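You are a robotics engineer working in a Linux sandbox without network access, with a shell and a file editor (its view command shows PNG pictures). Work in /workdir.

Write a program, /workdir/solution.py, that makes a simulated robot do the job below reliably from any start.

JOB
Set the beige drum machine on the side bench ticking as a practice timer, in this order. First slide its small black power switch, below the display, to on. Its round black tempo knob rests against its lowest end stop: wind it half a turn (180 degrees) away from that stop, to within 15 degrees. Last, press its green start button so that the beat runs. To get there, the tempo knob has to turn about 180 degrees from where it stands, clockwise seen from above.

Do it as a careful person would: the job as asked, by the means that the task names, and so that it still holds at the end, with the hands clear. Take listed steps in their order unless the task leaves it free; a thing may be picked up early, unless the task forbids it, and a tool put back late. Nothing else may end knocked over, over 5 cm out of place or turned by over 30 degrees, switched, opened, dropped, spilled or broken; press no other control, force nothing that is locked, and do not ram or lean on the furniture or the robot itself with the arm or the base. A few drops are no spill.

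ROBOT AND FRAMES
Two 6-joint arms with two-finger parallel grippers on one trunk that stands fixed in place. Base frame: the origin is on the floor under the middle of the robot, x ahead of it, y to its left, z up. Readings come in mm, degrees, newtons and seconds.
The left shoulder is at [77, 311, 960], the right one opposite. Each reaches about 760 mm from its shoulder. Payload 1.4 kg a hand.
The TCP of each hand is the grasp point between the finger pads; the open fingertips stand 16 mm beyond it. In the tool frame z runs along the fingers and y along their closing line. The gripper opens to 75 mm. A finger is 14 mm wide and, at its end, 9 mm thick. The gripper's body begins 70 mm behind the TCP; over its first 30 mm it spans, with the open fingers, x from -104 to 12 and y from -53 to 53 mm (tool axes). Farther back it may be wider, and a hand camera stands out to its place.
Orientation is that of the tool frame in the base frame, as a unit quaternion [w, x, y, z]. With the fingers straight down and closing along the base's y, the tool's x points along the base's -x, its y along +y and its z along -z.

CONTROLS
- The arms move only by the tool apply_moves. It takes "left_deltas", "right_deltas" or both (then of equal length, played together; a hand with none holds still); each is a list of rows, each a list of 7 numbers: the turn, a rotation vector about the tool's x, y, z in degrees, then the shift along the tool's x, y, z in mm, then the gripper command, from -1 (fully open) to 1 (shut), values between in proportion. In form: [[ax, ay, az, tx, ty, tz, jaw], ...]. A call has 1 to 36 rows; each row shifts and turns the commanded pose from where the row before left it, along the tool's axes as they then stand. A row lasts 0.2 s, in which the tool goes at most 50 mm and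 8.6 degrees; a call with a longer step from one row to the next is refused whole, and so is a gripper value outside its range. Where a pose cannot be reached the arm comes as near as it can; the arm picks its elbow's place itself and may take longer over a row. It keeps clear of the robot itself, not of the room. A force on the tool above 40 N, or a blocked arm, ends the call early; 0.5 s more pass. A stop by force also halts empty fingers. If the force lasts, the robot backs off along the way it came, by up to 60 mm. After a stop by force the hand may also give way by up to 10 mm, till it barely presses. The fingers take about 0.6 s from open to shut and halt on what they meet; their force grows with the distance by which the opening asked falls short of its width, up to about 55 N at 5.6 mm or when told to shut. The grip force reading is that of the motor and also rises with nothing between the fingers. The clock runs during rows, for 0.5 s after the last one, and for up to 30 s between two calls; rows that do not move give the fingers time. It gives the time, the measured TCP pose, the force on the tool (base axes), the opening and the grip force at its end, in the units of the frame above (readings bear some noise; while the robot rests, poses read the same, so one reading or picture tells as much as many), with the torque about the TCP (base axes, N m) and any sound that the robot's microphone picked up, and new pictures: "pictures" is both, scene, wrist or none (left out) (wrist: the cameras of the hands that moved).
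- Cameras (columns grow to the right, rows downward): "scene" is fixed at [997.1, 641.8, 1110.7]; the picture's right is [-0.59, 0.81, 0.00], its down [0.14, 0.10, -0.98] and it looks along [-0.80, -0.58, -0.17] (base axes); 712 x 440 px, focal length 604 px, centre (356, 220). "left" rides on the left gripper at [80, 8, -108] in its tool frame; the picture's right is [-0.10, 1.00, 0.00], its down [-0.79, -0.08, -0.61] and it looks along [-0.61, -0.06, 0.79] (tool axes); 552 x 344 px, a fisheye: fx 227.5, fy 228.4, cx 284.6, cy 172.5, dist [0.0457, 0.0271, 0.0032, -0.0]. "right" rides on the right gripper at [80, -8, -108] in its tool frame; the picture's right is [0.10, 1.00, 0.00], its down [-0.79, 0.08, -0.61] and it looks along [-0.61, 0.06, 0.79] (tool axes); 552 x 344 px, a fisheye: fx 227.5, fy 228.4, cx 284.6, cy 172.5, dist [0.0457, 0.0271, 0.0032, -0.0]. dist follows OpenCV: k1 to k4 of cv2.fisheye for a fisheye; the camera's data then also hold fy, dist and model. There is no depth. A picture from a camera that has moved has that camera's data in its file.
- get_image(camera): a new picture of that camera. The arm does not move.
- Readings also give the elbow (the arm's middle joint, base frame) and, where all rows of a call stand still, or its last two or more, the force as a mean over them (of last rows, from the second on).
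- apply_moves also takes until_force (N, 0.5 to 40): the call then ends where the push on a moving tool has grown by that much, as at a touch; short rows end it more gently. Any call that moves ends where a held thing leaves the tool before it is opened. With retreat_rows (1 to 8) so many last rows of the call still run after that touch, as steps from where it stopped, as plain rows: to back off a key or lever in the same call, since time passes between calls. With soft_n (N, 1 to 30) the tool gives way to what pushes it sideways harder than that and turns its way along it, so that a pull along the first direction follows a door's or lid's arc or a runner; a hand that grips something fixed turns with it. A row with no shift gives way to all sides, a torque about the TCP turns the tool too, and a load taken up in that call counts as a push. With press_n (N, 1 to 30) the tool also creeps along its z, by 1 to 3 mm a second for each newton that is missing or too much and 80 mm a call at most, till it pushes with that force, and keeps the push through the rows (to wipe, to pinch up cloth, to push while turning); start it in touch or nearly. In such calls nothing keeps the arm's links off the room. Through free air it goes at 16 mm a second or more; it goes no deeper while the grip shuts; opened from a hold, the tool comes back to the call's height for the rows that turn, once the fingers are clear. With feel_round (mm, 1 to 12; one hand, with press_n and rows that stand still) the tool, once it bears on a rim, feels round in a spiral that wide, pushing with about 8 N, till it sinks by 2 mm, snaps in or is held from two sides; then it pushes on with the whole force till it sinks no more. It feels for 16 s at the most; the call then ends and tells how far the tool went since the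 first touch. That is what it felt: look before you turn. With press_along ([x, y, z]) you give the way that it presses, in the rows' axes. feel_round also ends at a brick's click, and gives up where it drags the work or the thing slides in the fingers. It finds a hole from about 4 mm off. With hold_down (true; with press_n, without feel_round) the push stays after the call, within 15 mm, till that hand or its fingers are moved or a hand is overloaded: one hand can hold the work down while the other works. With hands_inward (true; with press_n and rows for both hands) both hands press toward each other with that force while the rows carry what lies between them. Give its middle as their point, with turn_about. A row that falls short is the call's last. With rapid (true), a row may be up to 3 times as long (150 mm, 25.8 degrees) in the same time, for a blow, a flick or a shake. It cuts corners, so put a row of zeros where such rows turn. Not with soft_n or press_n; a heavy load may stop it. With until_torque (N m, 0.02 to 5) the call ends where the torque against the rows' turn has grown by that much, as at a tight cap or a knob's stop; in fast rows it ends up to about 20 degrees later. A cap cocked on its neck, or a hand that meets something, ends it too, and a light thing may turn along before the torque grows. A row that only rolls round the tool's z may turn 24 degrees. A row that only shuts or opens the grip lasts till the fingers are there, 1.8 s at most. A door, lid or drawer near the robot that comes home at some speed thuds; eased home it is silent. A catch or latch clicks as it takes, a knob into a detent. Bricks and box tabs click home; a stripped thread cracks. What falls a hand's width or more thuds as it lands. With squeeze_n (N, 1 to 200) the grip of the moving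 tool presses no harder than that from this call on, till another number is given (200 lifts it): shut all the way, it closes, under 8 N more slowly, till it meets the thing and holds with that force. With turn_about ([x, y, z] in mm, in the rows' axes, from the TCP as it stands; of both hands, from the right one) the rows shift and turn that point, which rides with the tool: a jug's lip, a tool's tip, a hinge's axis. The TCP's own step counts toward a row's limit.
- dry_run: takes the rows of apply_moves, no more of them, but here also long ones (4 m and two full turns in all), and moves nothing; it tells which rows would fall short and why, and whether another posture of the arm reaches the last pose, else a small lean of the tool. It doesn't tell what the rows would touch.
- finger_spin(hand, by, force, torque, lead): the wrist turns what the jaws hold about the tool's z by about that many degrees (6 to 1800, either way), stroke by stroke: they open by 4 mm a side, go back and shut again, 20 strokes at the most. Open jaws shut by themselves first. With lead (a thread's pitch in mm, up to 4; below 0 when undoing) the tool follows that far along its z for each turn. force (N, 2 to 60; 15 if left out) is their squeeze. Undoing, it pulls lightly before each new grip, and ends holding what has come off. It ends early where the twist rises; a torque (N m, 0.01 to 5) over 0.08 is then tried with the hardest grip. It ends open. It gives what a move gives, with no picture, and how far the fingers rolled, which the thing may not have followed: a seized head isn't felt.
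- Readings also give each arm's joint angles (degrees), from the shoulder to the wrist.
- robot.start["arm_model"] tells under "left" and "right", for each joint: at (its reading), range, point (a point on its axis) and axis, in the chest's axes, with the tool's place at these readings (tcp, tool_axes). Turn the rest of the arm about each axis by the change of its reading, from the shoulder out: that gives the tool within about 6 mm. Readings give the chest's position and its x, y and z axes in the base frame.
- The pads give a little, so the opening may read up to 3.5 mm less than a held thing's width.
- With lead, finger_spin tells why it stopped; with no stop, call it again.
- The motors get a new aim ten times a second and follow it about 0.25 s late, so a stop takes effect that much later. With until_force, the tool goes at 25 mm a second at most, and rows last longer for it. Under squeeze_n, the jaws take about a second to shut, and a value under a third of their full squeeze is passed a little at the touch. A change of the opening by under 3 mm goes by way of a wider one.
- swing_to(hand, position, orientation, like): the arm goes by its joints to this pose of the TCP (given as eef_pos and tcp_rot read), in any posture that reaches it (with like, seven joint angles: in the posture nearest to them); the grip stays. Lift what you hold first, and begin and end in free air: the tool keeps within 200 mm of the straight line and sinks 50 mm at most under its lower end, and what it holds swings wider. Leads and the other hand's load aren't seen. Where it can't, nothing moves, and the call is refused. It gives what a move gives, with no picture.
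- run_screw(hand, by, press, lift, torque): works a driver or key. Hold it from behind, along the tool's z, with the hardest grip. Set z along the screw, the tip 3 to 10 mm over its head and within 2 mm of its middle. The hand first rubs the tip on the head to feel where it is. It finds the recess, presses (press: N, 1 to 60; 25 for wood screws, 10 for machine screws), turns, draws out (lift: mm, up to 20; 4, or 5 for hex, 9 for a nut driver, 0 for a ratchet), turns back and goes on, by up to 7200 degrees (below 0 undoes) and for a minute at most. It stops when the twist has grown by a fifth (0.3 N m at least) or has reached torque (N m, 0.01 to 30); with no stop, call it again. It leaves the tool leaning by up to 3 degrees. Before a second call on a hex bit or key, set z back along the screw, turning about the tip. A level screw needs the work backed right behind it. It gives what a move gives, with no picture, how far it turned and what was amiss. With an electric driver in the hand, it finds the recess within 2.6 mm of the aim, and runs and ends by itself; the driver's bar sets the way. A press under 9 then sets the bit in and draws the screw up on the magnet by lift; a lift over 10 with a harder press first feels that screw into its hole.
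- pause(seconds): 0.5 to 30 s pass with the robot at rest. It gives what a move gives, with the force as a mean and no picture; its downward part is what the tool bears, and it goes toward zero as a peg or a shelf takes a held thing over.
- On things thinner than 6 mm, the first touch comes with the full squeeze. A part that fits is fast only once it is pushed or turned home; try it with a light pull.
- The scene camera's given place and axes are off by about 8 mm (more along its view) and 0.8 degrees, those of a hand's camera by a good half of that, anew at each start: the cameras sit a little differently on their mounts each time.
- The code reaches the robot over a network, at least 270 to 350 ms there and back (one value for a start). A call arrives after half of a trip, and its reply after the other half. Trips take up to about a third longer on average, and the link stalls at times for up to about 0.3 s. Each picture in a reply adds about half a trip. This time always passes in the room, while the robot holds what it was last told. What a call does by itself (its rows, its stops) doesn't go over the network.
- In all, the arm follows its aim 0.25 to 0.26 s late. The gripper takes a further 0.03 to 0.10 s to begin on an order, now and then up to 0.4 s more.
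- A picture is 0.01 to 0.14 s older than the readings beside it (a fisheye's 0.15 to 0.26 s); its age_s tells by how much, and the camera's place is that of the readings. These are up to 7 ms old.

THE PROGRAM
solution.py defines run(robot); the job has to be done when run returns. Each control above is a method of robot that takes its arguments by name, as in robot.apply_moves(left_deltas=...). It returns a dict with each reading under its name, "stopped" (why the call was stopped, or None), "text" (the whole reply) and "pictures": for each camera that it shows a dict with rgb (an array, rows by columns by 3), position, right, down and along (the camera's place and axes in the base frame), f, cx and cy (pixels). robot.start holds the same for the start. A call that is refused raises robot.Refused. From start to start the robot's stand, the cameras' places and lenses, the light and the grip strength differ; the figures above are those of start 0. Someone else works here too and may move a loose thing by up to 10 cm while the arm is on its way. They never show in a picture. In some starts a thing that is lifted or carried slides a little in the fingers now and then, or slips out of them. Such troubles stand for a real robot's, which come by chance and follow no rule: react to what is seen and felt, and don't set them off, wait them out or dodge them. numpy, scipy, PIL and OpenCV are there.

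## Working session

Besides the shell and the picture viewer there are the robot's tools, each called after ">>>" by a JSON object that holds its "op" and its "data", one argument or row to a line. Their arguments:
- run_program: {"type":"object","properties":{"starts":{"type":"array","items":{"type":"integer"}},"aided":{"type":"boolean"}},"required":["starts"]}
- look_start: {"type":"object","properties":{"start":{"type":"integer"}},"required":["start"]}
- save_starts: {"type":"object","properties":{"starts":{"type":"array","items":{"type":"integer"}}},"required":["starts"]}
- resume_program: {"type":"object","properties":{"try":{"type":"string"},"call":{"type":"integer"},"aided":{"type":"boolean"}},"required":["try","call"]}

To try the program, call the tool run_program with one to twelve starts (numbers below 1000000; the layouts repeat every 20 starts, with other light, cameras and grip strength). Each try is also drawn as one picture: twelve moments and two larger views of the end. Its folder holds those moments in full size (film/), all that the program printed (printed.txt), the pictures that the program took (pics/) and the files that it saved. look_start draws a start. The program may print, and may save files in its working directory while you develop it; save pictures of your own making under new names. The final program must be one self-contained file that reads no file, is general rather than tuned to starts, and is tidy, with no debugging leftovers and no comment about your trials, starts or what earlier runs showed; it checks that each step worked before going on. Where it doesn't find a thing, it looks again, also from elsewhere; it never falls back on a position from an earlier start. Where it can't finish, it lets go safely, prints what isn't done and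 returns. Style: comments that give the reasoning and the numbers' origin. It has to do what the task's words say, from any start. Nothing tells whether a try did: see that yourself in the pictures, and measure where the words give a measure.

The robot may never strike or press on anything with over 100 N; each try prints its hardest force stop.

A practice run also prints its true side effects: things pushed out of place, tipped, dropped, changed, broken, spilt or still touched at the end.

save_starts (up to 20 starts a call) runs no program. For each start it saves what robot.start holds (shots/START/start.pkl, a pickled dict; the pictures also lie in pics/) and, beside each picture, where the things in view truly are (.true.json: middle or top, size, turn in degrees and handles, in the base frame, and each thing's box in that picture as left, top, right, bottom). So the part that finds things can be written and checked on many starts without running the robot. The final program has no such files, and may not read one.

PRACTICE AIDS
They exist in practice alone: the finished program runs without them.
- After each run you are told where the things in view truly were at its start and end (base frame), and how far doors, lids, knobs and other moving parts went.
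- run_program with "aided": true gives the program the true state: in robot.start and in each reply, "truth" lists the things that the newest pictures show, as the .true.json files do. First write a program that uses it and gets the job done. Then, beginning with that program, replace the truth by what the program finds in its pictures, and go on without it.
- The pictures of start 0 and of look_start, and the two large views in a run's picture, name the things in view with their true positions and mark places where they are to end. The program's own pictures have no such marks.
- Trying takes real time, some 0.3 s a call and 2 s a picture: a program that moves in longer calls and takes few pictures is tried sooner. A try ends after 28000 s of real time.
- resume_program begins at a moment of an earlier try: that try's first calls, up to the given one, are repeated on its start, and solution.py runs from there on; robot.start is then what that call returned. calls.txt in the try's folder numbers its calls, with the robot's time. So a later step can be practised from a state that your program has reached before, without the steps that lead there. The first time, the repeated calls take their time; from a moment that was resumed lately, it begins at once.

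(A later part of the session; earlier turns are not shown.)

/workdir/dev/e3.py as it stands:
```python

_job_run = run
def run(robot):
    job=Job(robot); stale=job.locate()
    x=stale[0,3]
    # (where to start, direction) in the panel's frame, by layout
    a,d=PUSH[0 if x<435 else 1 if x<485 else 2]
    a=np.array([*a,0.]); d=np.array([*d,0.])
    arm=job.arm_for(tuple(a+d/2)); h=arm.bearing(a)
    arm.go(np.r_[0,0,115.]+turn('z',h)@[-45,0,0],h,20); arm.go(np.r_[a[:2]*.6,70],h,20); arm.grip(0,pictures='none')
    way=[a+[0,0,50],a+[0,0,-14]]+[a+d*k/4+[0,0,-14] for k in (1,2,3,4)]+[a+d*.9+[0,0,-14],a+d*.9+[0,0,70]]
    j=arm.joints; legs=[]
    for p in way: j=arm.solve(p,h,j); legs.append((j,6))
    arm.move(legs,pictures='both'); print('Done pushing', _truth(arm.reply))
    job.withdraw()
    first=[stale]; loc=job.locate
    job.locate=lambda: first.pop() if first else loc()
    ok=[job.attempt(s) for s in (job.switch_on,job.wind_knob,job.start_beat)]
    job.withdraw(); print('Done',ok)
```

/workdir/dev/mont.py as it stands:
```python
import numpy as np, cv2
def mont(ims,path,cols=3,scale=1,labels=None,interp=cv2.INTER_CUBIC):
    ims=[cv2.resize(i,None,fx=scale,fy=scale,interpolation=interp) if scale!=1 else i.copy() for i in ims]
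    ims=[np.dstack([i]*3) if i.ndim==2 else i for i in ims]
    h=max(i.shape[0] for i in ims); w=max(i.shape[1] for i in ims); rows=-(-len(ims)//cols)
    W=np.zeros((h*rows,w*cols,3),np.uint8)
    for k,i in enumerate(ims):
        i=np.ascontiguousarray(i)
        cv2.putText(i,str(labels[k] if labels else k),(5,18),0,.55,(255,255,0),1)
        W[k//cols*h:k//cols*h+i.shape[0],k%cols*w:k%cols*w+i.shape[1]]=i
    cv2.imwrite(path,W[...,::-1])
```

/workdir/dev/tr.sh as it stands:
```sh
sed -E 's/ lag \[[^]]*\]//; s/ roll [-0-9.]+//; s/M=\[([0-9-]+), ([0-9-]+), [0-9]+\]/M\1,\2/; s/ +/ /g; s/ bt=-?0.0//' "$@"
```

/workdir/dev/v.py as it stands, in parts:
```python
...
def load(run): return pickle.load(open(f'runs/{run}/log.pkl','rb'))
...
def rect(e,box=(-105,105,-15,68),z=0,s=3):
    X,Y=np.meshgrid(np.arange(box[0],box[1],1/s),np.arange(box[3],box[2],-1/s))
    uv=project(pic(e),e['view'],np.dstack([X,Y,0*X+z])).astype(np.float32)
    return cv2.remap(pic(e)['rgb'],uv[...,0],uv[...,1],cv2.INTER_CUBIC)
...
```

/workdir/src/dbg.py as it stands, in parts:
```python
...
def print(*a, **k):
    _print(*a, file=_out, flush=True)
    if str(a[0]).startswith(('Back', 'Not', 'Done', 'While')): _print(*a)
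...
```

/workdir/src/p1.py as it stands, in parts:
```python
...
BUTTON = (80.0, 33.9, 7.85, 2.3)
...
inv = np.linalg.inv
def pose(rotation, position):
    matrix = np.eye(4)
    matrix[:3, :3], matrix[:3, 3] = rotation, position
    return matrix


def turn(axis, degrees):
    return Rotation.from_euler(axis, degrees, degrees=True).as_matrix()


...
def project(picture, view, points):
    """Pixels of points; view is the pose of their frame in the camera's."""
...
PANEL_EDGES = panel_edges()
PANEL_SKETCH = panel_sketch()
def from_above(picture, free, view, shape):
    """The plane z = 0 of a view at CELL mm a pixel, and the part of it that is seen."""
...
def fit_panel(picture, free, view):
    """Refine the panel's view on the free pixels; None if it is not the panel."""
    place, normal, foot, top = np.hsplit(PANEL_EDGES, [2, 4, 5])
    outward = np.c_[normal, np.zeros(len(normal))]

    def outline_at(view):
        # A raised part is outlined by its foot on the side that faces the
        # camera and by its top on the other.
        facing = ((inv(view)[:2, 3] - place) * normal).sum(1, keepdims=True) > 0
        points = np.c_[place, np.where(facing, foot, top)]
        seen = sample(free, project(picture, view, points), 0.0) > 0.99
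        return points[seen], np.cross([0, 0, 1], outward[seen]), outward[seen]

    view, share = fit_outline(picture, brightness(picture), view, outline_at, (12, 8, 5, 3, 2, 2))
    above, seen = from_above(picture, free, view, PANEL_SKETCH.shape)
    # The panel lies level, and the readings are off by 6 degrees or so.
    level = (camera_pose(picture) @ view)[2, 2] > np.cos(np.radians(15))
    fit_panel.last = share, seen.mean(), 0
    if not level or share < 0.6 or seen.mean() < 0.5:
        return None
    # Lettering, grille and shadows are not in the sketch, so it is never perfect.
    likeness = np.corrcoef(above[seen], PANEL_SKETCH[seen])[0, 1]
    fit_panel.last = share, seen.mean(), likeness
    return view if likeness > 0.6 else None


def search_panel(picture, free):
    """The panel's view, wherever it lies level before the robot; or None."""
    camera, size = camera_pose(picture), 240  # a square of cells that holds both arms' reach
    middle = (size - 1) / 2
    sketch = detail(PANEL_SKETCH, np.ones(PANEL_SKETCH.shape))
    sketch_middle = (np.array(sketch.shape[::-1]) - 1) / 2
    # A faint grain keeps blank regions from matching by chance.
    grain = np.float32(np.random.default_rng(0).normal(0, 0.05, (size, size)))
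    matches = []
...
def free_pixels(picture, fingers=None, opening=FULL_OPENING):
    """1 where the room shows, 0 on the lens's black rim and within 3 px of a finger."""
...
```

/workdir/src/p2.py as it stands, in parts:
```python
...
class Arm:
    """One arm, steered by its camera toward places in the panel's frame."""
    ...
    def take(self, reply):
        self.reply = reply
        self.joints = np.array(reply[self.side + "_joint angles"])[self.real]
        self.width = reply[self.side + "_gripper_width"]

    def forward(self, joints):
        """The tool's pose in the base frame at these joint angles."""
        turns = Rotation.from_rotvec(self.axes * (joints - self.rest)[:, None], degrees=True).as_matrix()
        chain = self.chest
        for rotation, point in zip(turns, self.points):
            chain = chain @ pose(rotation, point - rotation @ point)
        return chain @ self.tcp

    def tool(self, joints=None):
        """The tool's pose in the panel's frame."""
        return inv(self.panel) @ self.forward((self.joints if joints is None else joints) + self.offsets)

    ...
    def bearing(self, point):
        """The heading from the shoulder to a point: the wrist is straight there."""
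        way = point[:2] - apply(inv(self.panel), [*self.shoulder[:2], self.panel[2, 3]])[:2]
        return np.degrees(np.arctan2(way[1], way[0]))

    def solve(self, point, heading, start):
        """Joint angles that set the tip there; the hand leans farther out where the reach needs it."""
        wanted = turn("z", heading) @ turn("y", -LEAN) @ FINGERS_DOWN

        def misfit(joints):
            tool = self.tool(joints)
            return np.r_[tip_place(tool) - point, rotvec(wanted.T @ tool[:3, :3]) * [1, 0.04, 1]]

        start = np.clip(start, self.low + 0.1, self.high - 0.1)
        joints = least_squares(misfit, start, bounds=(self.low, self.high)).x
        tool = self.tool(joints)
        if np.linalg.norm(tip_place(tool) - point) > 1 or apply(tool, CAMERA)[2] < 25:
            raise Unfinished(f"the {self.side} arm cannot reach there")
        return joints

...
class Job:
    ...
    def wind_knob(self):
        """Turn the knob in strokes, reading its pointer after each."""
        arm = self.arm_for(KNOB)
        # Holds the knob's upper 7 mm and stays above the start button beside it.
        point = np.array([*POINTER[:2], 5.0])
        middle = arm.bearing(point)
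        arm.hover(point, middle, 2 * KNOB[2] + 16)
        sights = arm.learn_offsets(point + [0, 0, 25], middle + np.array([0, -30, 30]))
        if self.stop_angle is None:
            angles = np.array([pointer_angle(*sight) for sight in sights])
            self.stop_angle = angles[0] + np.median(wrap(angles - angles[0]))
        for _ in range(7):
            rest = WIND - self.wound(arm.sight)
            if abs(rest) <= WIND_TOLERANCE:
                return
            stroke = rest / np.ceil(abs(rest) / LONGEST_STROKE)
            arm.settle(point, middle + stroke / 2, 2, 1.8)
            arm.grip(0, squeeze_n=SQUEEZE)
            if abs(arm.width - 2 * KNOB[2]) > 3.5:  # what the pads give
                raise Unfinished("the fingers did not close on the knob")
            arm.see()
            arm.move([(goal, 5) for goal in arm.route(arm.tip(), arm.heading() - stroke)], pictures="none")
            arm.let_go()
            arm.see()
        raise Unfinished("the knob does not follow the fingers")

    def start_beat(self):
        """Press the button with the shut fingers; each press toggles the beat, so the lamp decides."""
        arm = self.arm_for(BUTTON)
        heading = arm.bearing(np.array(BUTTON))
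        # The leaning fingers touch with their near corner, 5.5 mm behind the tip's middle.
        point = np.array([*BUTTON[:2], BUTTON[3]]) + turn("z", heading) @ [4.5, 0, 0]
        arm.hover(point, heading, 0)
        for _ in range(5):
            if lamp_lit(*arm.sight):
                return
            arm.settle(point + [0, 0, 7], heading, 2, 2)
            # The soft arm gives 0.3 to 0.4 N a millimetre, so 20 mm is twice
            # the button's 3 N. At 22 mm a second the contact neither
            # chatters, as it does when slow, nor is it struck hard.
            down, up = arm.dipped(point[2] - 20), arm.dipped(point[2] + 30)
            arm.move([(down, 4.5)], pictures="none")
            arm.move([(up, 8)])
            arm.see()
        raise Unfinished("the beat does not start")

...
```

```bash
cd /workdir && bash dev/tr.sh runs/018_start14/trace.txt | sed -n '14,60p' | cut -c1-150; echo; bash dev/tr.sh runs/018_start15/trace.txt | sed -n '1,32p' | cut -c1-150; cat dev/v.py
```

```text
21 l t82 tip [-68.4 5.2 27.1] hd 90.2 lean 10.1 w 46.1 F [ 0.7 0.6 0.3] sw=10.6 kn=0.0 M457,89 -85 0.99/0.85 sl10.8 D1 p-4 L0
23 l t90 tip [ 39.4 38. 58.3] hd 56.5 lean 11.2 w 46.1 F [-5.9 4.2 -0.1] sw=10.6 kn=0.0 M457,89 -85 0.98/0.88 sl-3.0 D1 p-3 L0
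25 l t96 tip [ 43.5 35.8 25.4] hd 55.8 lean 10.2 w 32.7 F [-7.4 3.4 -0.6] sw=10.6 kn=0.0 M457,89 -85 0.97/0.85 sl-3.0 D1 p-1 L0
26 l t100 tip [ 42.1 37.3 31.2] hd 25.7 lean 9.9 w 32.7 F [-3.6 2. 0.7] sw=10.6 kn=0.0 M457,89 -85 0.97/0.80 sl-3.0 D1 p-3 L0
27 l t106 tip [ 46.4 31.9 29.7] hd 85.6 lean 9.5 w 32.7 F [-4.4 2.1 -0.5] sw=10.6 kn=0.0 M457,89 -85 0.98/0.86 sl11.2 D1 p-2 L0
offsets [-0. 1.6 3.2 2.6 1.5 0. ] [np.int64(226), np.int64(228), np.int64(227)]
28 l t110 tip [ 44. 35.7 7.4] hd 85.7 lean 10.3 w 32.7 F [-3.8 1.4 1.2] sw=10.6 kn=0.0 M457,89 -85 0.98/0.82 sl11.5 D1 p-3 L0
29 l t114 tip [ 40.5 36.1 4.6] hd 86.1 lean 10.0 w 32.7 F [-4.4 2. -0.3] sw=10.6 kn=0.0 M457,89 -85 0.98/0.82 sl11.5 D1 p-3 L0
30 l t117 tip [ 42.1 36.8 0.8] hd 86.3 lean 10.0 w 16.9 F [ 2. -0.6 1.2] sw=10.7 kn=0.2 M457,90 -85 0.98/0.84 sl11.8 D1 p-3 L0
32 l t125 tip [ 43.1 35. 1.1] hd 27.0 lean 10.1 w 32.9 F [-0.2 -1.2 -0.2] sw=10.9 kn=60.4 M457,90 -85 0.90/0.72 sl-3.0 D1 p59 L0
33 l t131 tip [ 43.9 35.8 3.5] hd 85.7 lean 10.1 w 33.0 F [-5.9 3.6 0.5] sw=10.9 kn=60.4 M457,90 -85 0.98/0.82 sl11.8 D1 p58 L0
34 l t134 tip [ 42.1 37.6 1.3] hd 86.1 lean 10.3 w 17.3 F [ 1.9 -1.8 0.4] sw=10.9 kn=60.9 M457,89 -85 0.99/0.84 sl11.8 D1 p60 L0
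36 l t140 tip [ 43.6 37. 1. ] hd 27.1 lean 10.0 w 33.3 F [ 2.4 -0.7 1.4] sw=11.0 kn=120.6 M457,89 -85 0.89/0.72 sl-3.0 D1 p120 L0
37 l t146 tip [ 41.6 36. 4.4] hd 85.0 lean 10.1 w 33.3 F [-1.9 1.7 1.5] sw=11.0 kn=120.6 M457,89 -85 0.97/0.81 sl12.0 D1 p121 L0
38 l t148 tip [ 42.1 36.2 4.3] hd 85.2 lean 10.3 w 17.3 F [-3.1 1.6 1.1] sw=11.0 kn=120.8 M457,89 -85 0.98/0.84 sl11.8 D1 p122 L0
40 l t155 tip [ 41.9 35.9 4.6] hd 28.2 lean 10.1 w 33.6 F [ 0.6 -0.5 0.1] sw=11.0 kn=178.5 M457,89 -85 0.94/0.74 sl-3.0 D1 p180 L0
Backing off: the left camera lost the drum machine
 TEXT 45 taken
Backing off: the left camera lost the drum machine
 TEXT 48 taken
Backing off: the left camera lost the drum machine
 TEXT 51 taken
Backing off: the left camera lost the drum machine
Done [True, True, False]

 TEXT 1 taken
 TEXT 2 taken
 TEXT 3 taken
 TEXT 4 taken
 TEXT 5 taken
 TEXT 6 taken
8 l t25 tip [-40. -23.6 116.5] hd 49.2 lean 16.0 w 75.1 F [-4.5 3.8 -0.8] sw=0.0 kn=0.0 M510,0 -90 0.99/0.89 sl0.0 D0 p-1 ?
9 l t29 tip [ -3. -50.9 67.2] hd 51.4 lean 11.7 w 75.1 F [-5.5 4.1 -0.8] sw=0.0 kn=0.0 M510,0 -90 0.99/0.84 sl0.2 D0 p-5 ?
Done pushing sw=0.0 kn=0.0 M592,14 -78
15 l t58 tip [-82.2 -94.2 113.9] hd 77.2 lean 10.0 w 74.4 F [-3.7 2.7 -0.1] sw=0.0 kn=0.0 M592,14 -78 1.00/0.89 sl-0.2 D0 ? ?
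16 l t66 tip [-70. 4.2 54. ] hd 88.9 lean 29.2 w 74.4 F [-6.6 3.7 -0.7] sw=0.0 kn=0.0 M592,14 -78 0.98/0.85 sl0.2 D0 p-3 ?
18 l t72 tip [-67.8 6.8 25. ] hd 90.1 lean 27.7 w 45.5 F [-7.1 4.4 0. ] sw=0.0 kn=0.0 M592,14 -78 0.96/0.81 sl0.0 D0 p-4 ?
19 l t76 tip [-65. 7.2 12.5] hd 90.4 lean 26.8 w 45.5 F [-3.8 1.9 0.4] sw=0.0 kn=0.0 M592,14 -78 0.92/0.77 sl0.0 D0 p-4 ?
20 l t79 tip [-65.9 5.8 1.2] hd 90.3 lean 26.0 w 45.5 F [-7.7 4.1 0.5] sw=0.0 kn=0.0 M592,14 -78 0.87/0.72 sl0.0 D0 p-6 L0
 TEXT 21 heard: click
23 l t90 tip [-68.6 5.2 26.2] hd 90.1 lean 26.7 w 24.0 F [-7.1 4.5 -1. ] sw=10.9 kn=0.0 M593,13 -78 0.96/0.82 sl11.0 D1 p-3 ?
24 l t92 tip [-68.3 5.4 24.1] hd 90.1 lean 26.8 w 46.1 F [-7.4 4.9 -1. ] sw=10.9 kn=0.0 M593,13 -78 0.96/0.81 sl11.0 D1 p-4 ?
27 r t106 tip [ 58.3 -12.2 122.3] hd 101.2 lean 35.8 w 74.8 F [-4.7 -2.9 0.4] sw=10.9 kn=0.0 M593,13 -78 0.97/0.81 sl11.5 D1 p-3 L0
28 r t111 tip [ 40.2 33.9 52.3] hd 101.6 lean 41.6 w 74.8 F [-7.7 -4.6 0.3] sw=10.9 kn=0.0 M593,13 -78 0.96/0.75 sl12.5 D1 p-4 L0
30 r t117 tip [ 41.1 37. 26.3] hd 101.3 lean 41.2 w 33.4 F [-8.2 -2.6 0.4] sw=10.9 kn=0.0 M593,13 -78 0.88/0.70 sl12.2 D1 p-6 L0
31 r t121 tip [ 41. 35.9 29.8] hd 71.7 lean 47.1 w 33.4 F [-7.1 -4.4 1. ] sw=10.9 kn=0.0 M593,13 -78 0.90/0.71 sl10.8 D1 p-7 L0
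32 r t127 tip [ 42.5 37. 28.4] hd 130.5 lean 44.9 w 33.4 F [-7.2 -3. 0.5] sw=10.9 kn=0.0 M593,13 -78 0.70/0.66 sl14.0 D1 p-10 L0
offsets [-0. 0.1 -1. -0.1 1.4 2.3] [np.int64(231), np.int64(232), np.int64(235)]
Backing off: the right camera lost the drum machine
 TEXT 36 taken
 TEXT 37 taken
 TEXT 38 taken
42 r t179 tip [ 41.4 3. 107.9] hd 104.9 lean 38.5 w 74.7 F [-7.6 -4.4 -1.3] sw=10.9 kn=0.0 M593,13 -79 0.98/0.80 sl11.5 D1 p-3 L0
43 r t184 tip [ 38. 36.9 55.6] hd 102.8 lean 42.4 w 74.7 F [-6.8 -2.6 0.3] sw=10.9 kn=0.0 M593,13 -79 0.96/0.75 sl12.5 D1 p-3 L0
45 r t189 tip [ 40.7 36.4 26. ] hd 102.3 lean 41.0 w 32.6 F [-7. -3.4 -0.3] sw=10.9 kn=0.0 M593,13 -79 0.86/0.70 sl12.0 D1 p-5 L0
46 r t194 tip [ 44.4 36.3 28.8] hd 71.9 lean 47.2 w 32.6 F [-6.7 -4.2 1.1] sw=10.9 kn=0.0 M593,13 -79 0.89/0.73 sl10.8 D1 p-5 L0
47 r t200 tip [ 42.4 37.8 31.3] hd 131.5 lean 45.3 w 32.6 F [-6.8 -2.4 -0.2] sw=10.9 kn=0.0 M593,13 -79 0.75/0.66 sl14.0 D1 p-7 L0
import sys,pickle
sys.path.insert(0,'src'); sys.path.insert(0,'dev')
from p1 import *
from mont import mont
def load(run): return pickle.load(open(f'runs/{run}/log.pkl','rb'))
def pic(e): return e['reply']['pictures'][e['side']]
def rect(e,box=(-105,105,-15,68),z=0,s=3):
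    X,Y=np.meshgrid(np.arange(box[0],box[1],1/s),np.arange(box[3],box[2],-1/s))
    uv=project(pic(e),e['view'],np.dstack([X,Y,0*X+z])).astype(np.float32)
    return cv2.remap(pic(e)['rgb'],uv[...,0],uv[...,1],cv2.INTER_CUBIC)
if __name__=='__main__':
    L=load(sys.argv[1]); I=[int(a) for a in sys.argv[2:]]
    mont([rect(L[i]) for i in I],'pics/m1.png',3,1,I)
    mont([pic(L[i])['rgb'] for i in I],'pics/m2.png',3,1,I)
```

```bash
cd /workdir && cat dev/mont.py && python - <<'E'
import sys,pickle
sys.path.insert(0,'dev'); from mont import mont
L=pickle.load(open('runs/018_start14/log.pkl','rb')); M=pickle.load(open('runs/018_start15/log.pkl','rb'))
ims=[];lab=[]
for i in (40,42,46): 
    p=L[i]['reply']['pictures']
    if 'left' in p: ims.append(p['left']['rgb']); lab.append(i)
for i in (30,32,33):
    p=M[i]['reply']['pictures']
    if 'right' in p: ims.append(p['right']['rgb']); lab.append(i)
mont(ims,'pics/m2.png',3,1,lab); print(lab)
E
```

```text
import numpy as np, cv2
def mont(ims,path,cols=3,scale=1,labels=None,interp=cv2.INTER_CUBIC):
    ims=[cv2.resize(i,None,fx=scale,fy=scale,interpolation=interp) if scale!=1 else i.copy() for i in ims]
    ims=[np.dstack([i]*3) if i.ndim==2 else i for i in ims]
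    h=max(i.shape[0] for i in ims); w=max(i.shape[1] for i in ims); rows=-(-len(ims)//cols)
    W=np.zeros((h*rows,w*cols,3),np.uint8)
    for k,i in enumerate(ims):
        i=np.ascontiguousarray(i)
        cv2.putText(i,str(labels[k] if labels else k),(5,18),0,.55,(255,255,0),1)
        W[k//cols*h:k//cols*h+i.shape[0],k%cols*w:k%cols*w+i.shape[1]]=i
    cv2.imwrite(path,W[...,::-1])
[40, 42, 46, 30, 32, 33]
```

View /workdir/pics/m2.png

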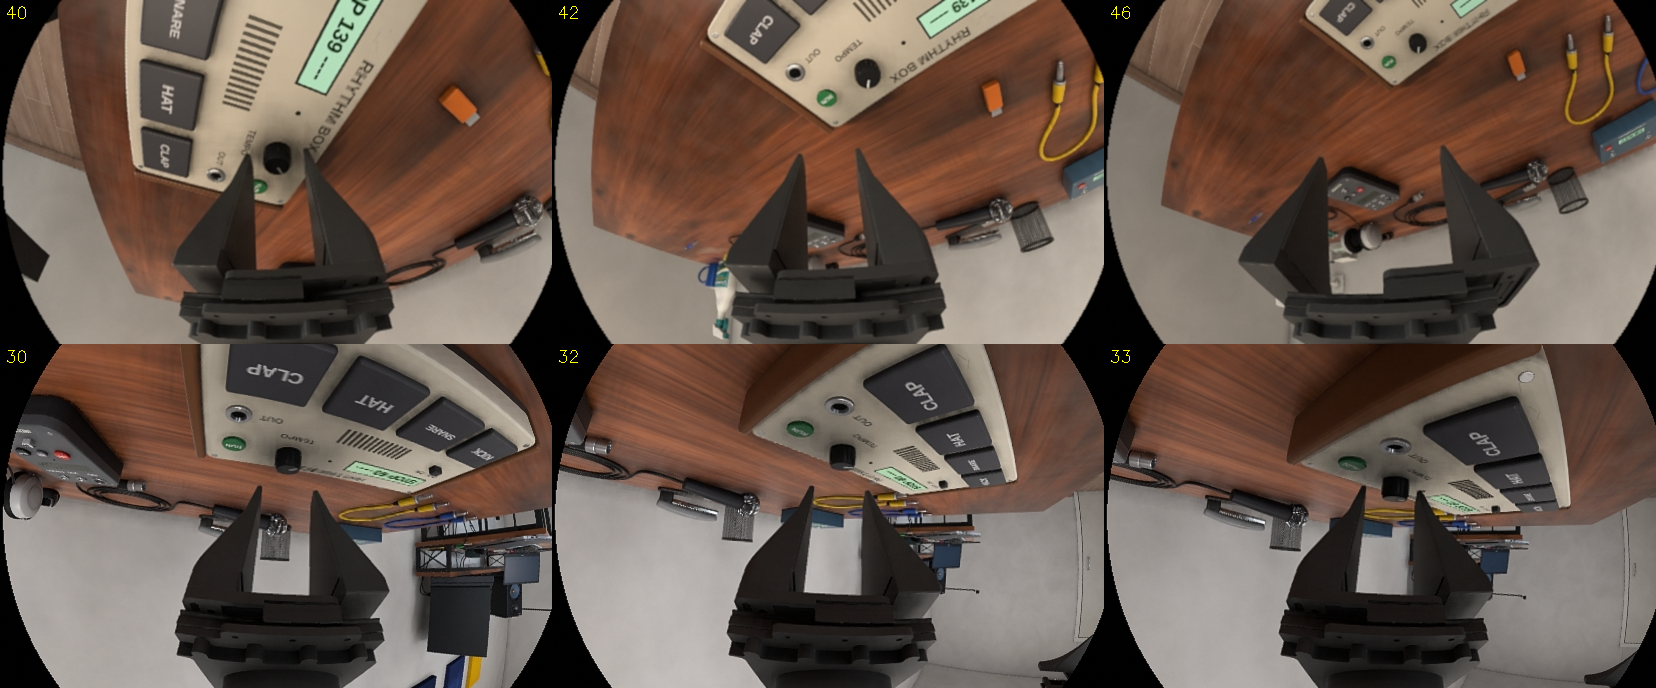

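```bash
cd /workdir && cat > dev/t3.py <<'E'
import sys,pickle
exec(open('src/p1.py').read()); exec(open('src/p2.py').read())
sys.path.insert(0,'dev'); from mont import mont
np.set_printoptions(precision=2, suppress=True, linewidth=220)
M=pickle.load(open(f'runs/{sys.argv[1]}/log.pkl','rb'))
class R: start=M[0]['reply']
ims=[]
for i in map(int,sys.argv[2:]):
    k=max(j for j in range(i) if 'view' in M[j]); e=M[k]; side=e['side']
    a=Arm(R,side); a.offsets=e['offsets']; a.fingers=e['fingers']
    a.panel=a.forward(e['joints']+a.offsets)@inv(e['tool'])
    a.take(M[i]['reply']); p=M[i]['reply']['pictures'][side]
    free=free_pixels(p,a.fingers,a.width); g=a.fingers@inv(a.tool())
    v=fit_panel(p,free,g); print(i,k,v is not None,fit_panel.last,'cam',inv(g)[:3,3])
    im=p['rgb'].copy()
    for q in project(p,g,np.c_[PANEL_EDGES[:,:2],PANEL_EDGES[:,5]]): cv2.circle(im,tuple(np.int32(q.round())),1,(255,0,0),-1)
    ims.append(im)
mont(ims,'pics/m2.png',2,1.5)
E
python dev/t3.py 018_start15 32 33 47 48
```

```text
32 31 True (np.float64(0.7033492822966507), np.float64(0.9713261648745519), np.float64(0.6563699453715337)) cam [145.42 -66.88  64.72]
33 32 False (np.float64(0.6212121212121212), np.float64(0.946236559139785), np.float64(0.5353042851542856)) cam [146.91 -63.95  46.15]
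47 46 True (np.float64(0.7451923076923077), np.float64(0.9683393070489845), np.float64(0.6623460212153832)) cam [148.18 -63.99  68.65]
48 47 False (np.float64(0.6042780748663101), np.float64(0.9181600955794504), np.float64(0.5620340094526864)) cam [148.29 -64.97  45.93]
```

```bash
cd /workdir && cat > dev/t4.py <<'E'
import sys,pickle
exec(open('src/p1.py').read())
np.set_printoptions(precision=2, suppress=True, linewidth=220)
rng=np.random.default_rng(1); bad=[]; good=[]
for run in sys.argv[1:]:
    M=pickle.load(open(f'runs/{run}/log.pkl','rb'))
    for i,e in enumerate(M):
        if 'view' not in e: continue
        p=e['reply']['pictures'][e['side']]; free=free_pixels(p,e['fingers'],e['reply'][e['side']+'_gripper_width'])
        fit_panel(p,free,e['view']); good.append(fit_panel.last)
        for k in range(8):
            s=[46,0] if k==0 else [-46,0] if k==1 else rng.normal(0,(12,25,50)[k%3],2)
            g=e['view']@pose(turn('z',rng.normal(0,3)*(k>1)),[*s,0])
            # what the fit comes to, whatever the verdict
            got=[]; fo=fit_outline
            def spy(*a,**kw):
                r=fo(*a,**kw); got.append(r[0]); return r
            globals()['fit_outline']=spy; fit_panel(p,free,g); globals()['fit_outline']=fo
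            err=np.linalg.norm((inv(e['view'])@got[0])[:3,3])
            if err>3:
                above, seen = from_above(p, free, got[0], PANEL_SKETCH.shape)
                lk=np.corrcoef(above[seen], PANEL_SKETCH[seen])[0,1] if seen.sum()>5 else 0
                bad.append((*fit_panel.last[:2],lk,err))
good=np.array(good); bad=np.array(bad); print(len(good),len(bad)); print('good min',good.min(0))
print(bad[np.argsort(-np.minimum(bad[:,0],bad[:,2]))[:15]])
E
timeout 550 python dev/t4.py 017_start9 017_start10 018_start14 018_start15
```

```text
111 707
good min [0.7  0.62 0.66]
[[ 0.64  0.69  0.57 46.31]
 [ 0.64  0.69  0.57 46.31]
 [ 0.64  0.69  0.57 46.31]
 [ 0.56  0.86  0.57 46.13]
 [ 0.59  0.72  0.54 46.3 ]
 [ 0.56  0.71  0.54 46.44]
 [ 0.56  0.7   0.54 46.31]
 [ 0.55  0.63  0.53 46.13]
 [ 0.55  0.63  0.53 46.13]
 [ 0.57  0.65  0.53 46.11]
 [ 0.57  0.63  0.52 46.15]
 [ 0.53  0.94  0.52 46.03]
 [ 0.53  0.94  0.52 46.04]
 [ 0.54  0.93  0.51 46.04]
 [ 0.55  0.92  0.51 46.04]]
```

```bash
cd /workdir && python - <<'E'
s=open('src/p1.py').read()
old=s[s.index("    fit_panel.last = share, seen.mean(), 0"):s.index("def search_panel")]
new='''    # A fit that is one pad off scores a little under 0.6. From low down the
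    # raised parts hide more than the sketch shows, so the true fit scores less.
    least = 0.6 if inv(view)[2, 3] > 60 else 0.45
    fit_panel.last = share, seen.mean(), 0
    if not level or share < least or seen.mean() < 0.5:
        return None
    likeness = np.corrcoef(above[seen], PANEL_SKETCH[seen])[0, 1]
    fit_panel.last = share, seen.mean(), likeness
    return view if likeness > least else None


'''
s=s.replace(old,new); open('src/p1.py','w').write(s)
s=open('src/p2.py').read()
s=s.replace('''    def solve(self, point, heading, start):''','''    def best_heading(self, point):
        """The heading nearest to the bearing that keeps most of the panel in view.

        The camera sees about 110 mm behind the tip, so the panel's middle may lie 45 mm back.
        """
        headings = self.bearing(point) + np.array(sorted(range(-90, 91, 5), key=abs))
        return next(heading for heading in headings if (turn("z", -heading) @ point)[0] < 45)

    def solve(self, point, heading, start):''')
s=s.replace("middle = arm.bearing(point)","middle = arm.best_heading(point)")
s=s.replace('''        heading = arm.bearing(np.array(BUTTON))
        # The leaning fingers touch with their near corner, 5.5 mm behind the tip's middle.
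        point = np.array([*BUTTON[:2], BUTTON[3]]) + turn("z", heading) @ [4.5, 0, 0]
''','''        point = np.array([*BUTTON[:2], BUTTON[3]])
        heading = arm.best_heading(point)
        # The leaning fingers touch with their near corner, 5.5 mm behind the tip's middle.
        point += turn("z", heading) @ [4.5, 0, 0]
''')
open('src/p2.py','w').write(s)
E
(cat src/p1.py src/p2.py dev/e3.py; echo "PUSH=[((-135,10),(125,0)),((135,10),(-125,0)),((0,-90),(0,110))]"; cat src/dbg.py) > solution.py
```

```text
(no output)
```

>>> {"op": "run_program", "data": {
  "starts": [13,14,15],
  "aided": true
}}

```text
start 13: the program ran to its end; ended at 201 s after 51 calls; force stops 0; side effects: drums was pushed out of place; picture: runs/019_start13/film.png
truly, at the start (base frame, mm): tempo knob middle [446.0, -42.0, 792.0], turned to 0.0 degrees (shut 0.0, open 270.0); start button middle [444.0, -80.0, 786.0], slid to -0.0 (shut 0.0, open 2.0); clap pad middle [374.0, -69.0, 787.0], slid to -0.0 (shut 0.0, open 2.0); hat pad middle [374.0, -23.0, 787.0], slid to -0.0 (shut 0.0, open 2.0); snare pad middle [374.0, 23.0, 787.0], slid to -0.0 (shut 0.0, open 2.0); drum machine middle [410.0, 0.0, 770.0], turned -90.0 degrees; kick pad middle [374.0, 69.0, 787.0], slid to -0.0 (shut 0.0, open 2.0); recorder power switch middle [609.0, -234.0, 786.0], slid to 0.0 (shut 0.0, open 11.0); record button middle [631.0, -210.0, 784.0], slid to -0.0 (shut 0.0, open 2.0); recorder phantom power button middle [635.0, -235.0, 784.0], slid to -0.0 (shut 0.0, open 2.0); blue jack plug middle [597.0, 430.0, 759.0], turned 126.0 degrees; blue jack plug middle [597.0, 370.0, 759.0], turned -129.0 degrees; play button middle [640.0, -259.0, 784.0], slid to -0.0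 (shut 0.0, open 2.0)
truly, at the end (base frame, mm): drum machine power switch middle [411.0, -32.0, 788.0], slid to 11.0 (shut 0.0, open 11.0); tempo knob middle [415.0, -145.0, 792.0], turned to 177.6 degrees (shut 0.0, open 270.0); start button middle [404.0, -181.0, 786.0], slid to -0.0 (shut 0.0, open 2.0); clap pad middle [339.0, -153.0, 787.0], slid to -0.0 (shut 0.0, open 2.0); hat pad middle [350.0, -109.0, 787.0], slid to -0.0 (shut 0.0, open 2.0); drum machine middle [391.0, -96.0, 770.0], turned -104.0 degrees; snare pad middle [361.0, -64.0, 787.0], slid to -0.0 (shut 0.0, open 2.0); kick pad middle [373.0, -20.0, 787.0], slid to -0.0 (shut 0.0, open 2.0); recorder power switch middle [609.0, -234.0, 786.0], slid to 0.0 (shut 0.0, open 11.0); yellow jack plug middle [597.0, 280.0, 759.0], turned 126.0 degrees; blue jack plug middle [597.0, 370.0, 759.0], turned -129.0 degrees; yellow jack plug middle [597.0, 220.0, 759.0], turned -129.0 degrees; orange usb stick middle [562.0, 140.0, 757.0], turned -90.0 degrees; headphone plug middle [610.0, -367.0, 759.0], turned 90.0 degrees; recorder phantom power button middle [635.0, -235.0, 784.0], slid to -0.0 (shut 0.0, open 2.0); play button middle [640.0, -259.0, 784.0], slid to -0.0 (shut 0.0, open 2.0)
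truly, parts that move: tempo knob turns from 0 (shut) to 270 (open) degrees: 0 at the start, 0 to 177.6 on the way, 177.6 at the end; start button slides from 0 (shut) to 2 (open) mm: -0 at the start, -0 to 1.5 on the way, -0 at the end; clap pad slides from 0 (shut) to 2 (open) mm: -0 at the start, -0 to -0 on the way, -0 at the end; hat pad slides from 0 (shut) to 2 (open) mm: -0 at the start, -0 to -0 on the way, -0 at the end; snare pad slides from 0 (shut) to 2 (open) mm: -0 at the start, -0 to -0 on the way, -0 at the end; kick pad slides from 0 (shut) to 2 (open) mm: -0 at the start, -0 to -0 on the way, -0 at the end; recorder power switch slides from 0 (shut) to 11 (open) mm: 0 at the start, 0 to 0 on the way, 0 at the end; record button slides from 0 (shut) to 2 (open) mm: -0 at the start, -0 to -0 on the way, -0 at the end
Done pushing sw=0.0 kn=0.0 bt=-0.0 M=[391, -95, 770] -104
Done [True, True, True]

start 14: the program ran to its end; ended at 185 s after 49 calls; force stops 0; side effects: drums was pushed out of place; picture: runs/019_start14/film.png
truly, at the start (base frame, mm): drum machine power switch middle [464.0, 78.0, 788.0], slid to 0.0 (shut 0.0, open 11.0); tempo knob middle [496.0, -42.0, 792.0], turned to 0.0 degrees (shut 0.0, open 270.0); start button middle [494.0, -80.0, 786.0], slid to -0.0 (shut 0.0, open 2.0); kick pad middle [424.0, 69.0, 787.0], slid to -0.0 (shut 0.0, open 2.0); clap pad middle [424.0, -69.0, 787.0], slid to -0.0 (shut 0.0, open 2.0); snare pad middle [424.0, 23.0, 787.0], slid to -0.0 (shut 0.0, open 2.0); hat pad middle [424.0, -23.0, 787.0], slid to -0.0 (shut 0.0, open 2.0); drum machine middle [460.0, 0.0, 770.0], turned -90.0 degrees; orange usb stick middle [612.0, 140.0, 757.0], turned -90.0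 degrees; yellow jack plug middle [647.0, 220.0, 759.0], turned -129.0 degrees
truly, at the end (base frame, mm): drum machine power switch middle [458.0, 158.0, 788.0], slid to 11.0 (shut 0.0, open 11.0); tempo knob middle [498.0, 52.0, 792.0], turned to 175.6 degrees (shut 0.0, open 270.0); start button middle [499.0, 14.0, 786.0], slid to -0.0 (shut 0.0, open 2.0); kick pad middle [418.0, 157.0, 787.0], slid to -0.0 (shut 0.0, open 2.0); snare pad middle [421.0, 111.0, 787.0], slid to -0.0 (shut 0.0, open 2.0); hat pad middle [425.0, 65.0, 787.0], slid to -0.0 (shut 0.0, open 2.0); drum machine middle [459.0, 91.0, 770.0], turned -85.0 degrees; clap pad middle [429.0, 19.0, 787.0], slid to -0.0 (shut 0.0, open 2.0); yellow jack plug middle [647.0, 280.0, 759.0], turned 126.0 degrees; recorder power switch middle [659.0, -234.0, 786.0], slid to 0.0 (shut 0.0, open 11.0); blue jack plug middle [647.0, 370.0, 759.0], turned -129.0 degrees; orange usb stick middle [612.0, 140.0, 757.0], turned -90.0 degrees; yellow jack plug middle [647.0, 220.0, 759.0], turned -129.0 degrees; blue jack plug middle [647.0, 430.0, 759.0], turned 126.0 degrees; headphone plug middle [660.0, -367.0, 759.0], turned 90.0 degrees; record button middle [681.0, -210.0, 784.0], slid to -0.0 (shut 0.0, open 2.0)
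truly, parts that move: drum machine power switch slides from 0 (shut) to 11 (open) mm: 0 at the start, 0 to 11 on the way, 11 at the end; tempo knob turns from 0 (shut) to 270 (open) degrees: 0 at the start, 0 to 175.6 on the way, 175.6 at the end; start button slides from 0 (shut) to 2 (open) mm: -0 at the start, -0 to 1.5 on the way, -0 at the end; kick pad slides from 0 (shut) to 2 (open) mm: -0 at the start, -0 to -0 on the way, -0 at the end; clap pad slides from 0 (shut) to 2 (open) mm: -0 at the start, -0 to -0 on the way, -0 at the end; snare pad slides from 0 (shut) to 2 (open) mm: -0 at the start, -0 to -0 on the way, -0 at the end; hat pad slides from 0 (shut) to 2 (open) mm: -0 at the start, -0 to -0 on the way, -0 at the end; recorder power switch slides from 0 (shut) to 11 (open) mm: 0 at the start, 0 to 0 on the way, 0 at the end
Done pushing sw=0.0 kn=0.0 bt=-0.0 M=[457, 92, 770] -86
Done [True, True, True]

start 15: the program ran to its end; ended at 444 s after 106 calls; force stops 0; side effects: drums was pushed out of place; picture: runs/019_start15/film.png
truly, at the start (base frame, mm): drum machine power switch middle [514.0, 78.0, 788.0], slid to 0.0 (shut 0.0, open 11.0); tempo knob middle [546.0, -42.0, 792.0], turned to 0.0 degrees (shut 0.0, open 270.0); start button middle [544.0, -80.0, 786.0], slid to -0.0 (shut 0.0, open 2.0); clap pad middle [474.0, -69.0, 787.0], slid to -0.0 (shut 0.0, open 2.0); hat pad middle [474.0, -23.0, 787.0], slid to -0.0 (shut 0.0, open 2.0); kick pad middle [474.0, 69.0, 787.0], slid to -0.0 (shut 0.0, open 2.0); snare pad middle [474.0, 23.0, 787.0], slid to -0.0 (shut 0.0, open 2.0); drum machine middle [510.0, 0.0, 770.0], turned -90.0 degrees
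truly, at the end (base frame, mm): tempo knob middle [638.0, -22.0, 792.0], turned to 169.5 degrees (shut 0.0, open 270.0); kick pad middle [545.0, 72.0, 787.0], slid to -0.0 (shut 0.0, open 2.0); clap pad middle [573.0, -63.0, 787.0], slid to -0.0 (shut 0.0, open 2.0); snare pad middle [554.0, 27.0, 787.0], slid to -0.0 (shut 0.0, open 2.0); hat pad middle [564.0, -18.0, 787.0], slid to -0.0 (shut 0.0, open 2.0)
truly, parts that move: drum machine power switch slides from 0 (shut) to 11 (open) mm: 0 at the start, 0 to 11 on the way, 11 at the end; tempo knob turns from 0 (shut) to 270 (open) degrees: 0 at the start, 0 to 169.5 on the way, 169.5 at the end; start button slides from 0 (shut) to 2 (open) mm: -0 at the start, -0 to 1.5 on the way, -0 at the end; clap pad slides from 0 (shut) to 2 (open) mm: -0 at the start, -0 to -0 on the way, -0 at the end; hat pad slides from 0 (shut) to 2 (open) mm: -0 at the start, -0 to -0 on the way, -0 at the end; kick pad slides from 0 (shut) to 2 (open) mm: -0 at the start, -0 to -0 on the way, -0 at the end; snare pad slides from 0 (shut) to 2 (open) mm: -0 at the start, -0 to -0 on the way, -0 at the end; record button slides from 0 (shut) to 2 (open) mm: -0 at the start, -0 to -0 on the way, -0 at the end
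Done pushing sw=0.0 kn=0.0 bt=-0.0 M=[591, 14, 770] -78
Backing off: the knob's pointer cannot be made out
Backing off: the knob's pointer cannot be made out
Backing off: the knob's pointer cannot be made out
Backing off: the knob's pointer cannot be made out
Done [True, False, True]
```

```bash
cd /workdir && bash dev/tr.sh runs/019_start15/trace.txt | sed -n '17,62p' | cut -c1-150; python - <<'E'
import sys
sys.argv=['','019_start15']
exec(open('dev/v.py').read().split("if __name__")[0])
L=load('019_start15'); I=[i for i,e in enumerate(L) if e.get('side')=='right'][:27]
mont([rect(L[i],(26,58,20,52),13.4,5) for i in I],'pics/m1.png',9,1,I)
E
```

```text
24 l t95 tip [-67.2 7.3 26.3] hd 90.4 lean 26.7 w 45.9 F [-6.8 3.9 0.3] sw=10.8 kn=0.0 M592,13 -78 0.96/0.82 sl11.0 D1 p-4 ?
27 r t109 tip [ 58. -12.5 120.1] hd 101.2 lean 35.6 w 74.8 F [-4.1 -2.3 0.8] sw=10.8 kn=0.0 M592,13 -78 0.96/0.81 sl11.5 D1 p-2 L0
28 r t113 tip [ 40.9 34.9 54.1] hd 101.6 lean 41.2 w 74.8 F [-6.9 -3.1 0. ] sw=10.8 kn=0.0 M592,13 -78 0.95/0.75 sl12.2 D1 p-5 L0
30 r t119 tip [ 42. 36.6 25.6] hd 101.1 lean 40.9 w 33.2 F [-7.6 -3.4 -0.1] sw=10.8 kn=0.0 M592,13 -78 0.86/0.70 sl12.0 D1 p0 L0
31 r t123 tip [ 40.2 36.6 32.6] hd 71.8 lean 47.3 w 33.2 F [-4.2 -2.6 2.3] sw=10.8 kn=0.0 M592,13 -78 0.89/0.71 sl11.0 D1 p-8 L0
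32 r t129 tip [ 41.6 35.7 28.1] hd 130.6 lean 44.3 w 33.2 F [-6. -1.8 0.3] sw=10.8 kn=0.0 M592,13 -78 0.72/0.66 sl14.0 D1 ? L0
Backing off: the knob's pointer cannot be made out
 TEXT 35 taken
 TEXT 36 taken
 TEXT 37 taken
41 r t170 tip [ 41.2 7.5 107.6] hd 105.0 lean 39.3 w 75.1 F [-6.3 -3. -0.5] sw=10.8 kn=0.0 M592,13 -78 0.96/0.80 sl11.8 D1 p-1 L0
42 r t174 tip [ 38.3 35.8 55.8] hd 102.8 lean 42.1 w 75.1 F [-8.2 -4.3 -0.6] sw=10.8 kn=0.0 M592,13 -78 0.96/0.75 sl12.5 D1 p-2 L0
44 r t180 tip [ 41.3 36.9 25.8] hd 102.2 lean 41.1 w 32.6 F [-7.5 -3.2 0.2] sw=10.8 kn=0.0 M592,13 -78 0.87/0.70 sl12.2 D1 p-5 L0
45 r t184 tip [ 43.4 36.3 28.9] hd 72.1 lean 46.7 w 32.6 F [-7.2 -4.7 0.8] sw=10.8 kn=0.0 M592,13 -78 0.90/0.72 sl11.0 D1 p-5 L0
46 r t190 tip [ 42.3 38.5 31. ] hd 131.4 lean 45.3 w 32.6 F [-7.6 -2.7 0. ] sw=10.8 kn=0.0 M592,13 -78 0.74/0.66 sl14.0 D1 p1 L0
offsets [-0. 0.1 -0.3 -0.2 1.4 2.4] [np.int64(230), np.int64(230), np.int64(224)]
47 r t194 tip [ 44.8 35.3 3.7] hd 130.5 lean 43.8 w 32.6 F [-7.1 -4. 0.6] sw=10.8 kn=0.0 M592,13 -78 0.63/0.53 sl14.0 D1 ? L0
48 r t198 tip [ 43. 37.6 5.7] hd 130.9 lean 44.2 w 32.6 F [-8.7 -2.7 0.8] sw=10.8 kn=0.0 M592,13 -78 0.61/0.57 sl14.0 D1 ? L0
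49 r t201 tip [ 41.7 36. 5.9] hd 131.2 lean 44.1 w 17.5 F [ 0.8 0. 1.6] sw=10.9 kn=0.0 M592,13 -78 0.63/0.61 sl14.0 D1 ? L0
51 r t207 tip [ 42.3 35.9 5.5] hd 74.0 lean 44.7 w 33.6 F [-3. -1.9 0.3] sw=10.9 kn=55.6 M593,13 -78 0.79/0.62 sl10.8 D1 ? L0
Backing off: the knob's pointer cannot be made out
 TEXT 54 taken
 TEXT 55 taken
 TEXT 56 taken
60 r t249 tip [ 39.8 8.5 118.4] hd 104.8 lean 40.3 w 75.0 F [-1.3 -1.2 1.7] sw=10.9 kn=55.6 M593,13 -78 0.95/0.81 sl11.8 D1 p52 L0
61 r t253 tip [ 37.4 33. 49.2] hd 103.0 lean 41.5 w 75.0 F [-4. -0.6 0.2] sw=10.9 kn=55.6 M593,13 -78 0.95/0.74 sl12.8 D1 p55 L0
63 r t261 tip [ 42.4 35.5 24.9] hd 101.8 lean 40.5 w 32.8 F [-8.2 -2.8 0.6] sw=10.9 kn=55.6 M593,13 -78 0.85/0.70 sl12.2 D1 p47 L0
64 r t266 tip [ 43.9 37. 30.8] hd 71.6 lean 47.2 w 32.8 F [-7.1 -4.4 0.8] sw=10.9 kn=55.6 M593,13 -78 0.90/0.71 sl10.8 D1 p51 L0
65 r t272 tip [ 42.9 36.3 29.7] hd 131.1 lean 44.6 w 32.8 F [-8.4 -2.4 -0.1] sw=10.9 kn=55.6 M593,13 -78 0.72/0.67 sl14.0 D1 p56 L0
offsets [ 0. 0.2 -0.6 -0.5 1.1 2.4] [np.int64(178), np.int64(174), np.int64(169)]
66 r t276 tip [ 42.3 39.1 5.7] hd 131.2 lean 44.8 w 32.8 F [-9.9 -1.7 1. ] sw=10.9 kn=55.6 M593,13 -78 0.59/0.57 sl14.0 D1 ? L0
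67 r t280 tip [ 41.7 36.7 4.5] hd 131.6 lean 44.6 w 32.8 F [-5.3 -1.9 -0.9] sw=10.9 kn=55.6 M593,13 -78 0.58/0.55 sl14.0 D1 ? L0
68 r t283 tip [ 41.4 36.4 4.6] hd 131.7 lean 44.7 w 17.6 F [-7.4 -2.3 0.4] sw=10.9 kn=55.5 M593,13 -78 0.62/0.60 sl14.0 D1 ? L0
70 r t290 tip [ 42. 35.7 4.1] hd 73.1 lean 45.0 w 33.2 F [-0.4 0.6 0.3] sw=11.0 kn=107.2 M593,13 -78 0.76/0.60 sl11.0 D1 ? L0
Backing off: the knob's pointer cannot be made out
 TEXT 73 taken
 TEXT 74 taken
 TEXT 75 taken
79 r t329 tip [ 42.3 3.9 112.5] hd 104.6 lean 39.0 w 75.0 F [-6.2 -4. -1.9] sw=11.0 kn=107.2 M593,13 -78 0.93/0.81 sl11.8 D1 p108 L0
80 r t333 tip [ 36.4 35.6 54.5] hd 102.7 lean 42.6 w 75.0 F [-7.2 -3.6 -0.6] sw=11.0 kn=107.2 M593,13 -78 0.95/0.74 sl12.5 D1 p106 L0
82 r t341 tip [ 42.4 35.8 24.4] hd 102.1 lean 40.9 w 32.8 F [-7.8 -3.7 0.7] sw=11.0 kn=107.2 M593,13 -78 0.85/0.70 sl12.2 D1 p106 L0
83 r t346 tip [ 42.9 36.2 30.4] hd 72.2 lean 47.4 w 32.8 F [-6.9 -4.8 0.8] sw=11.0 kn=107.2 M593,13 -78 0.90/0.71 sl10.8 D1 p107 L0
84 r t351 tip [ 42.9 36.5 29.2] hd 131.2 lean 44.8 w 32.8 F [-6.3 -1.2 0.7] sw=11.0 kn=107.2 M593,13 -78 0.72/0.65 sl14.0 D1 p109 L0
offsets [-0. 0.1 -0.3 -0.3 1.2 2.5] [np.int64(119), np.int64(118), np.int64(116)]
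85 r t355 tip [ 41.7 38.7 5.4] hd 134.6 lean 45.9 w 32.8 F [-9. -3.3 1.3] sw=11.0 kn=107.2 M593,13 -78 0.60/0.53 sl14.0 D1 p105 L0
86 r t359 tip [ 42. 36.6 4.3] hd 134.7 lean 45.2 w 32.8 F [-7.6 -2.2 -0.5] sw=11.0 kn=107.2 M593,13 -78 0.62/0.53 sl14.0 D1 p105 L0
```

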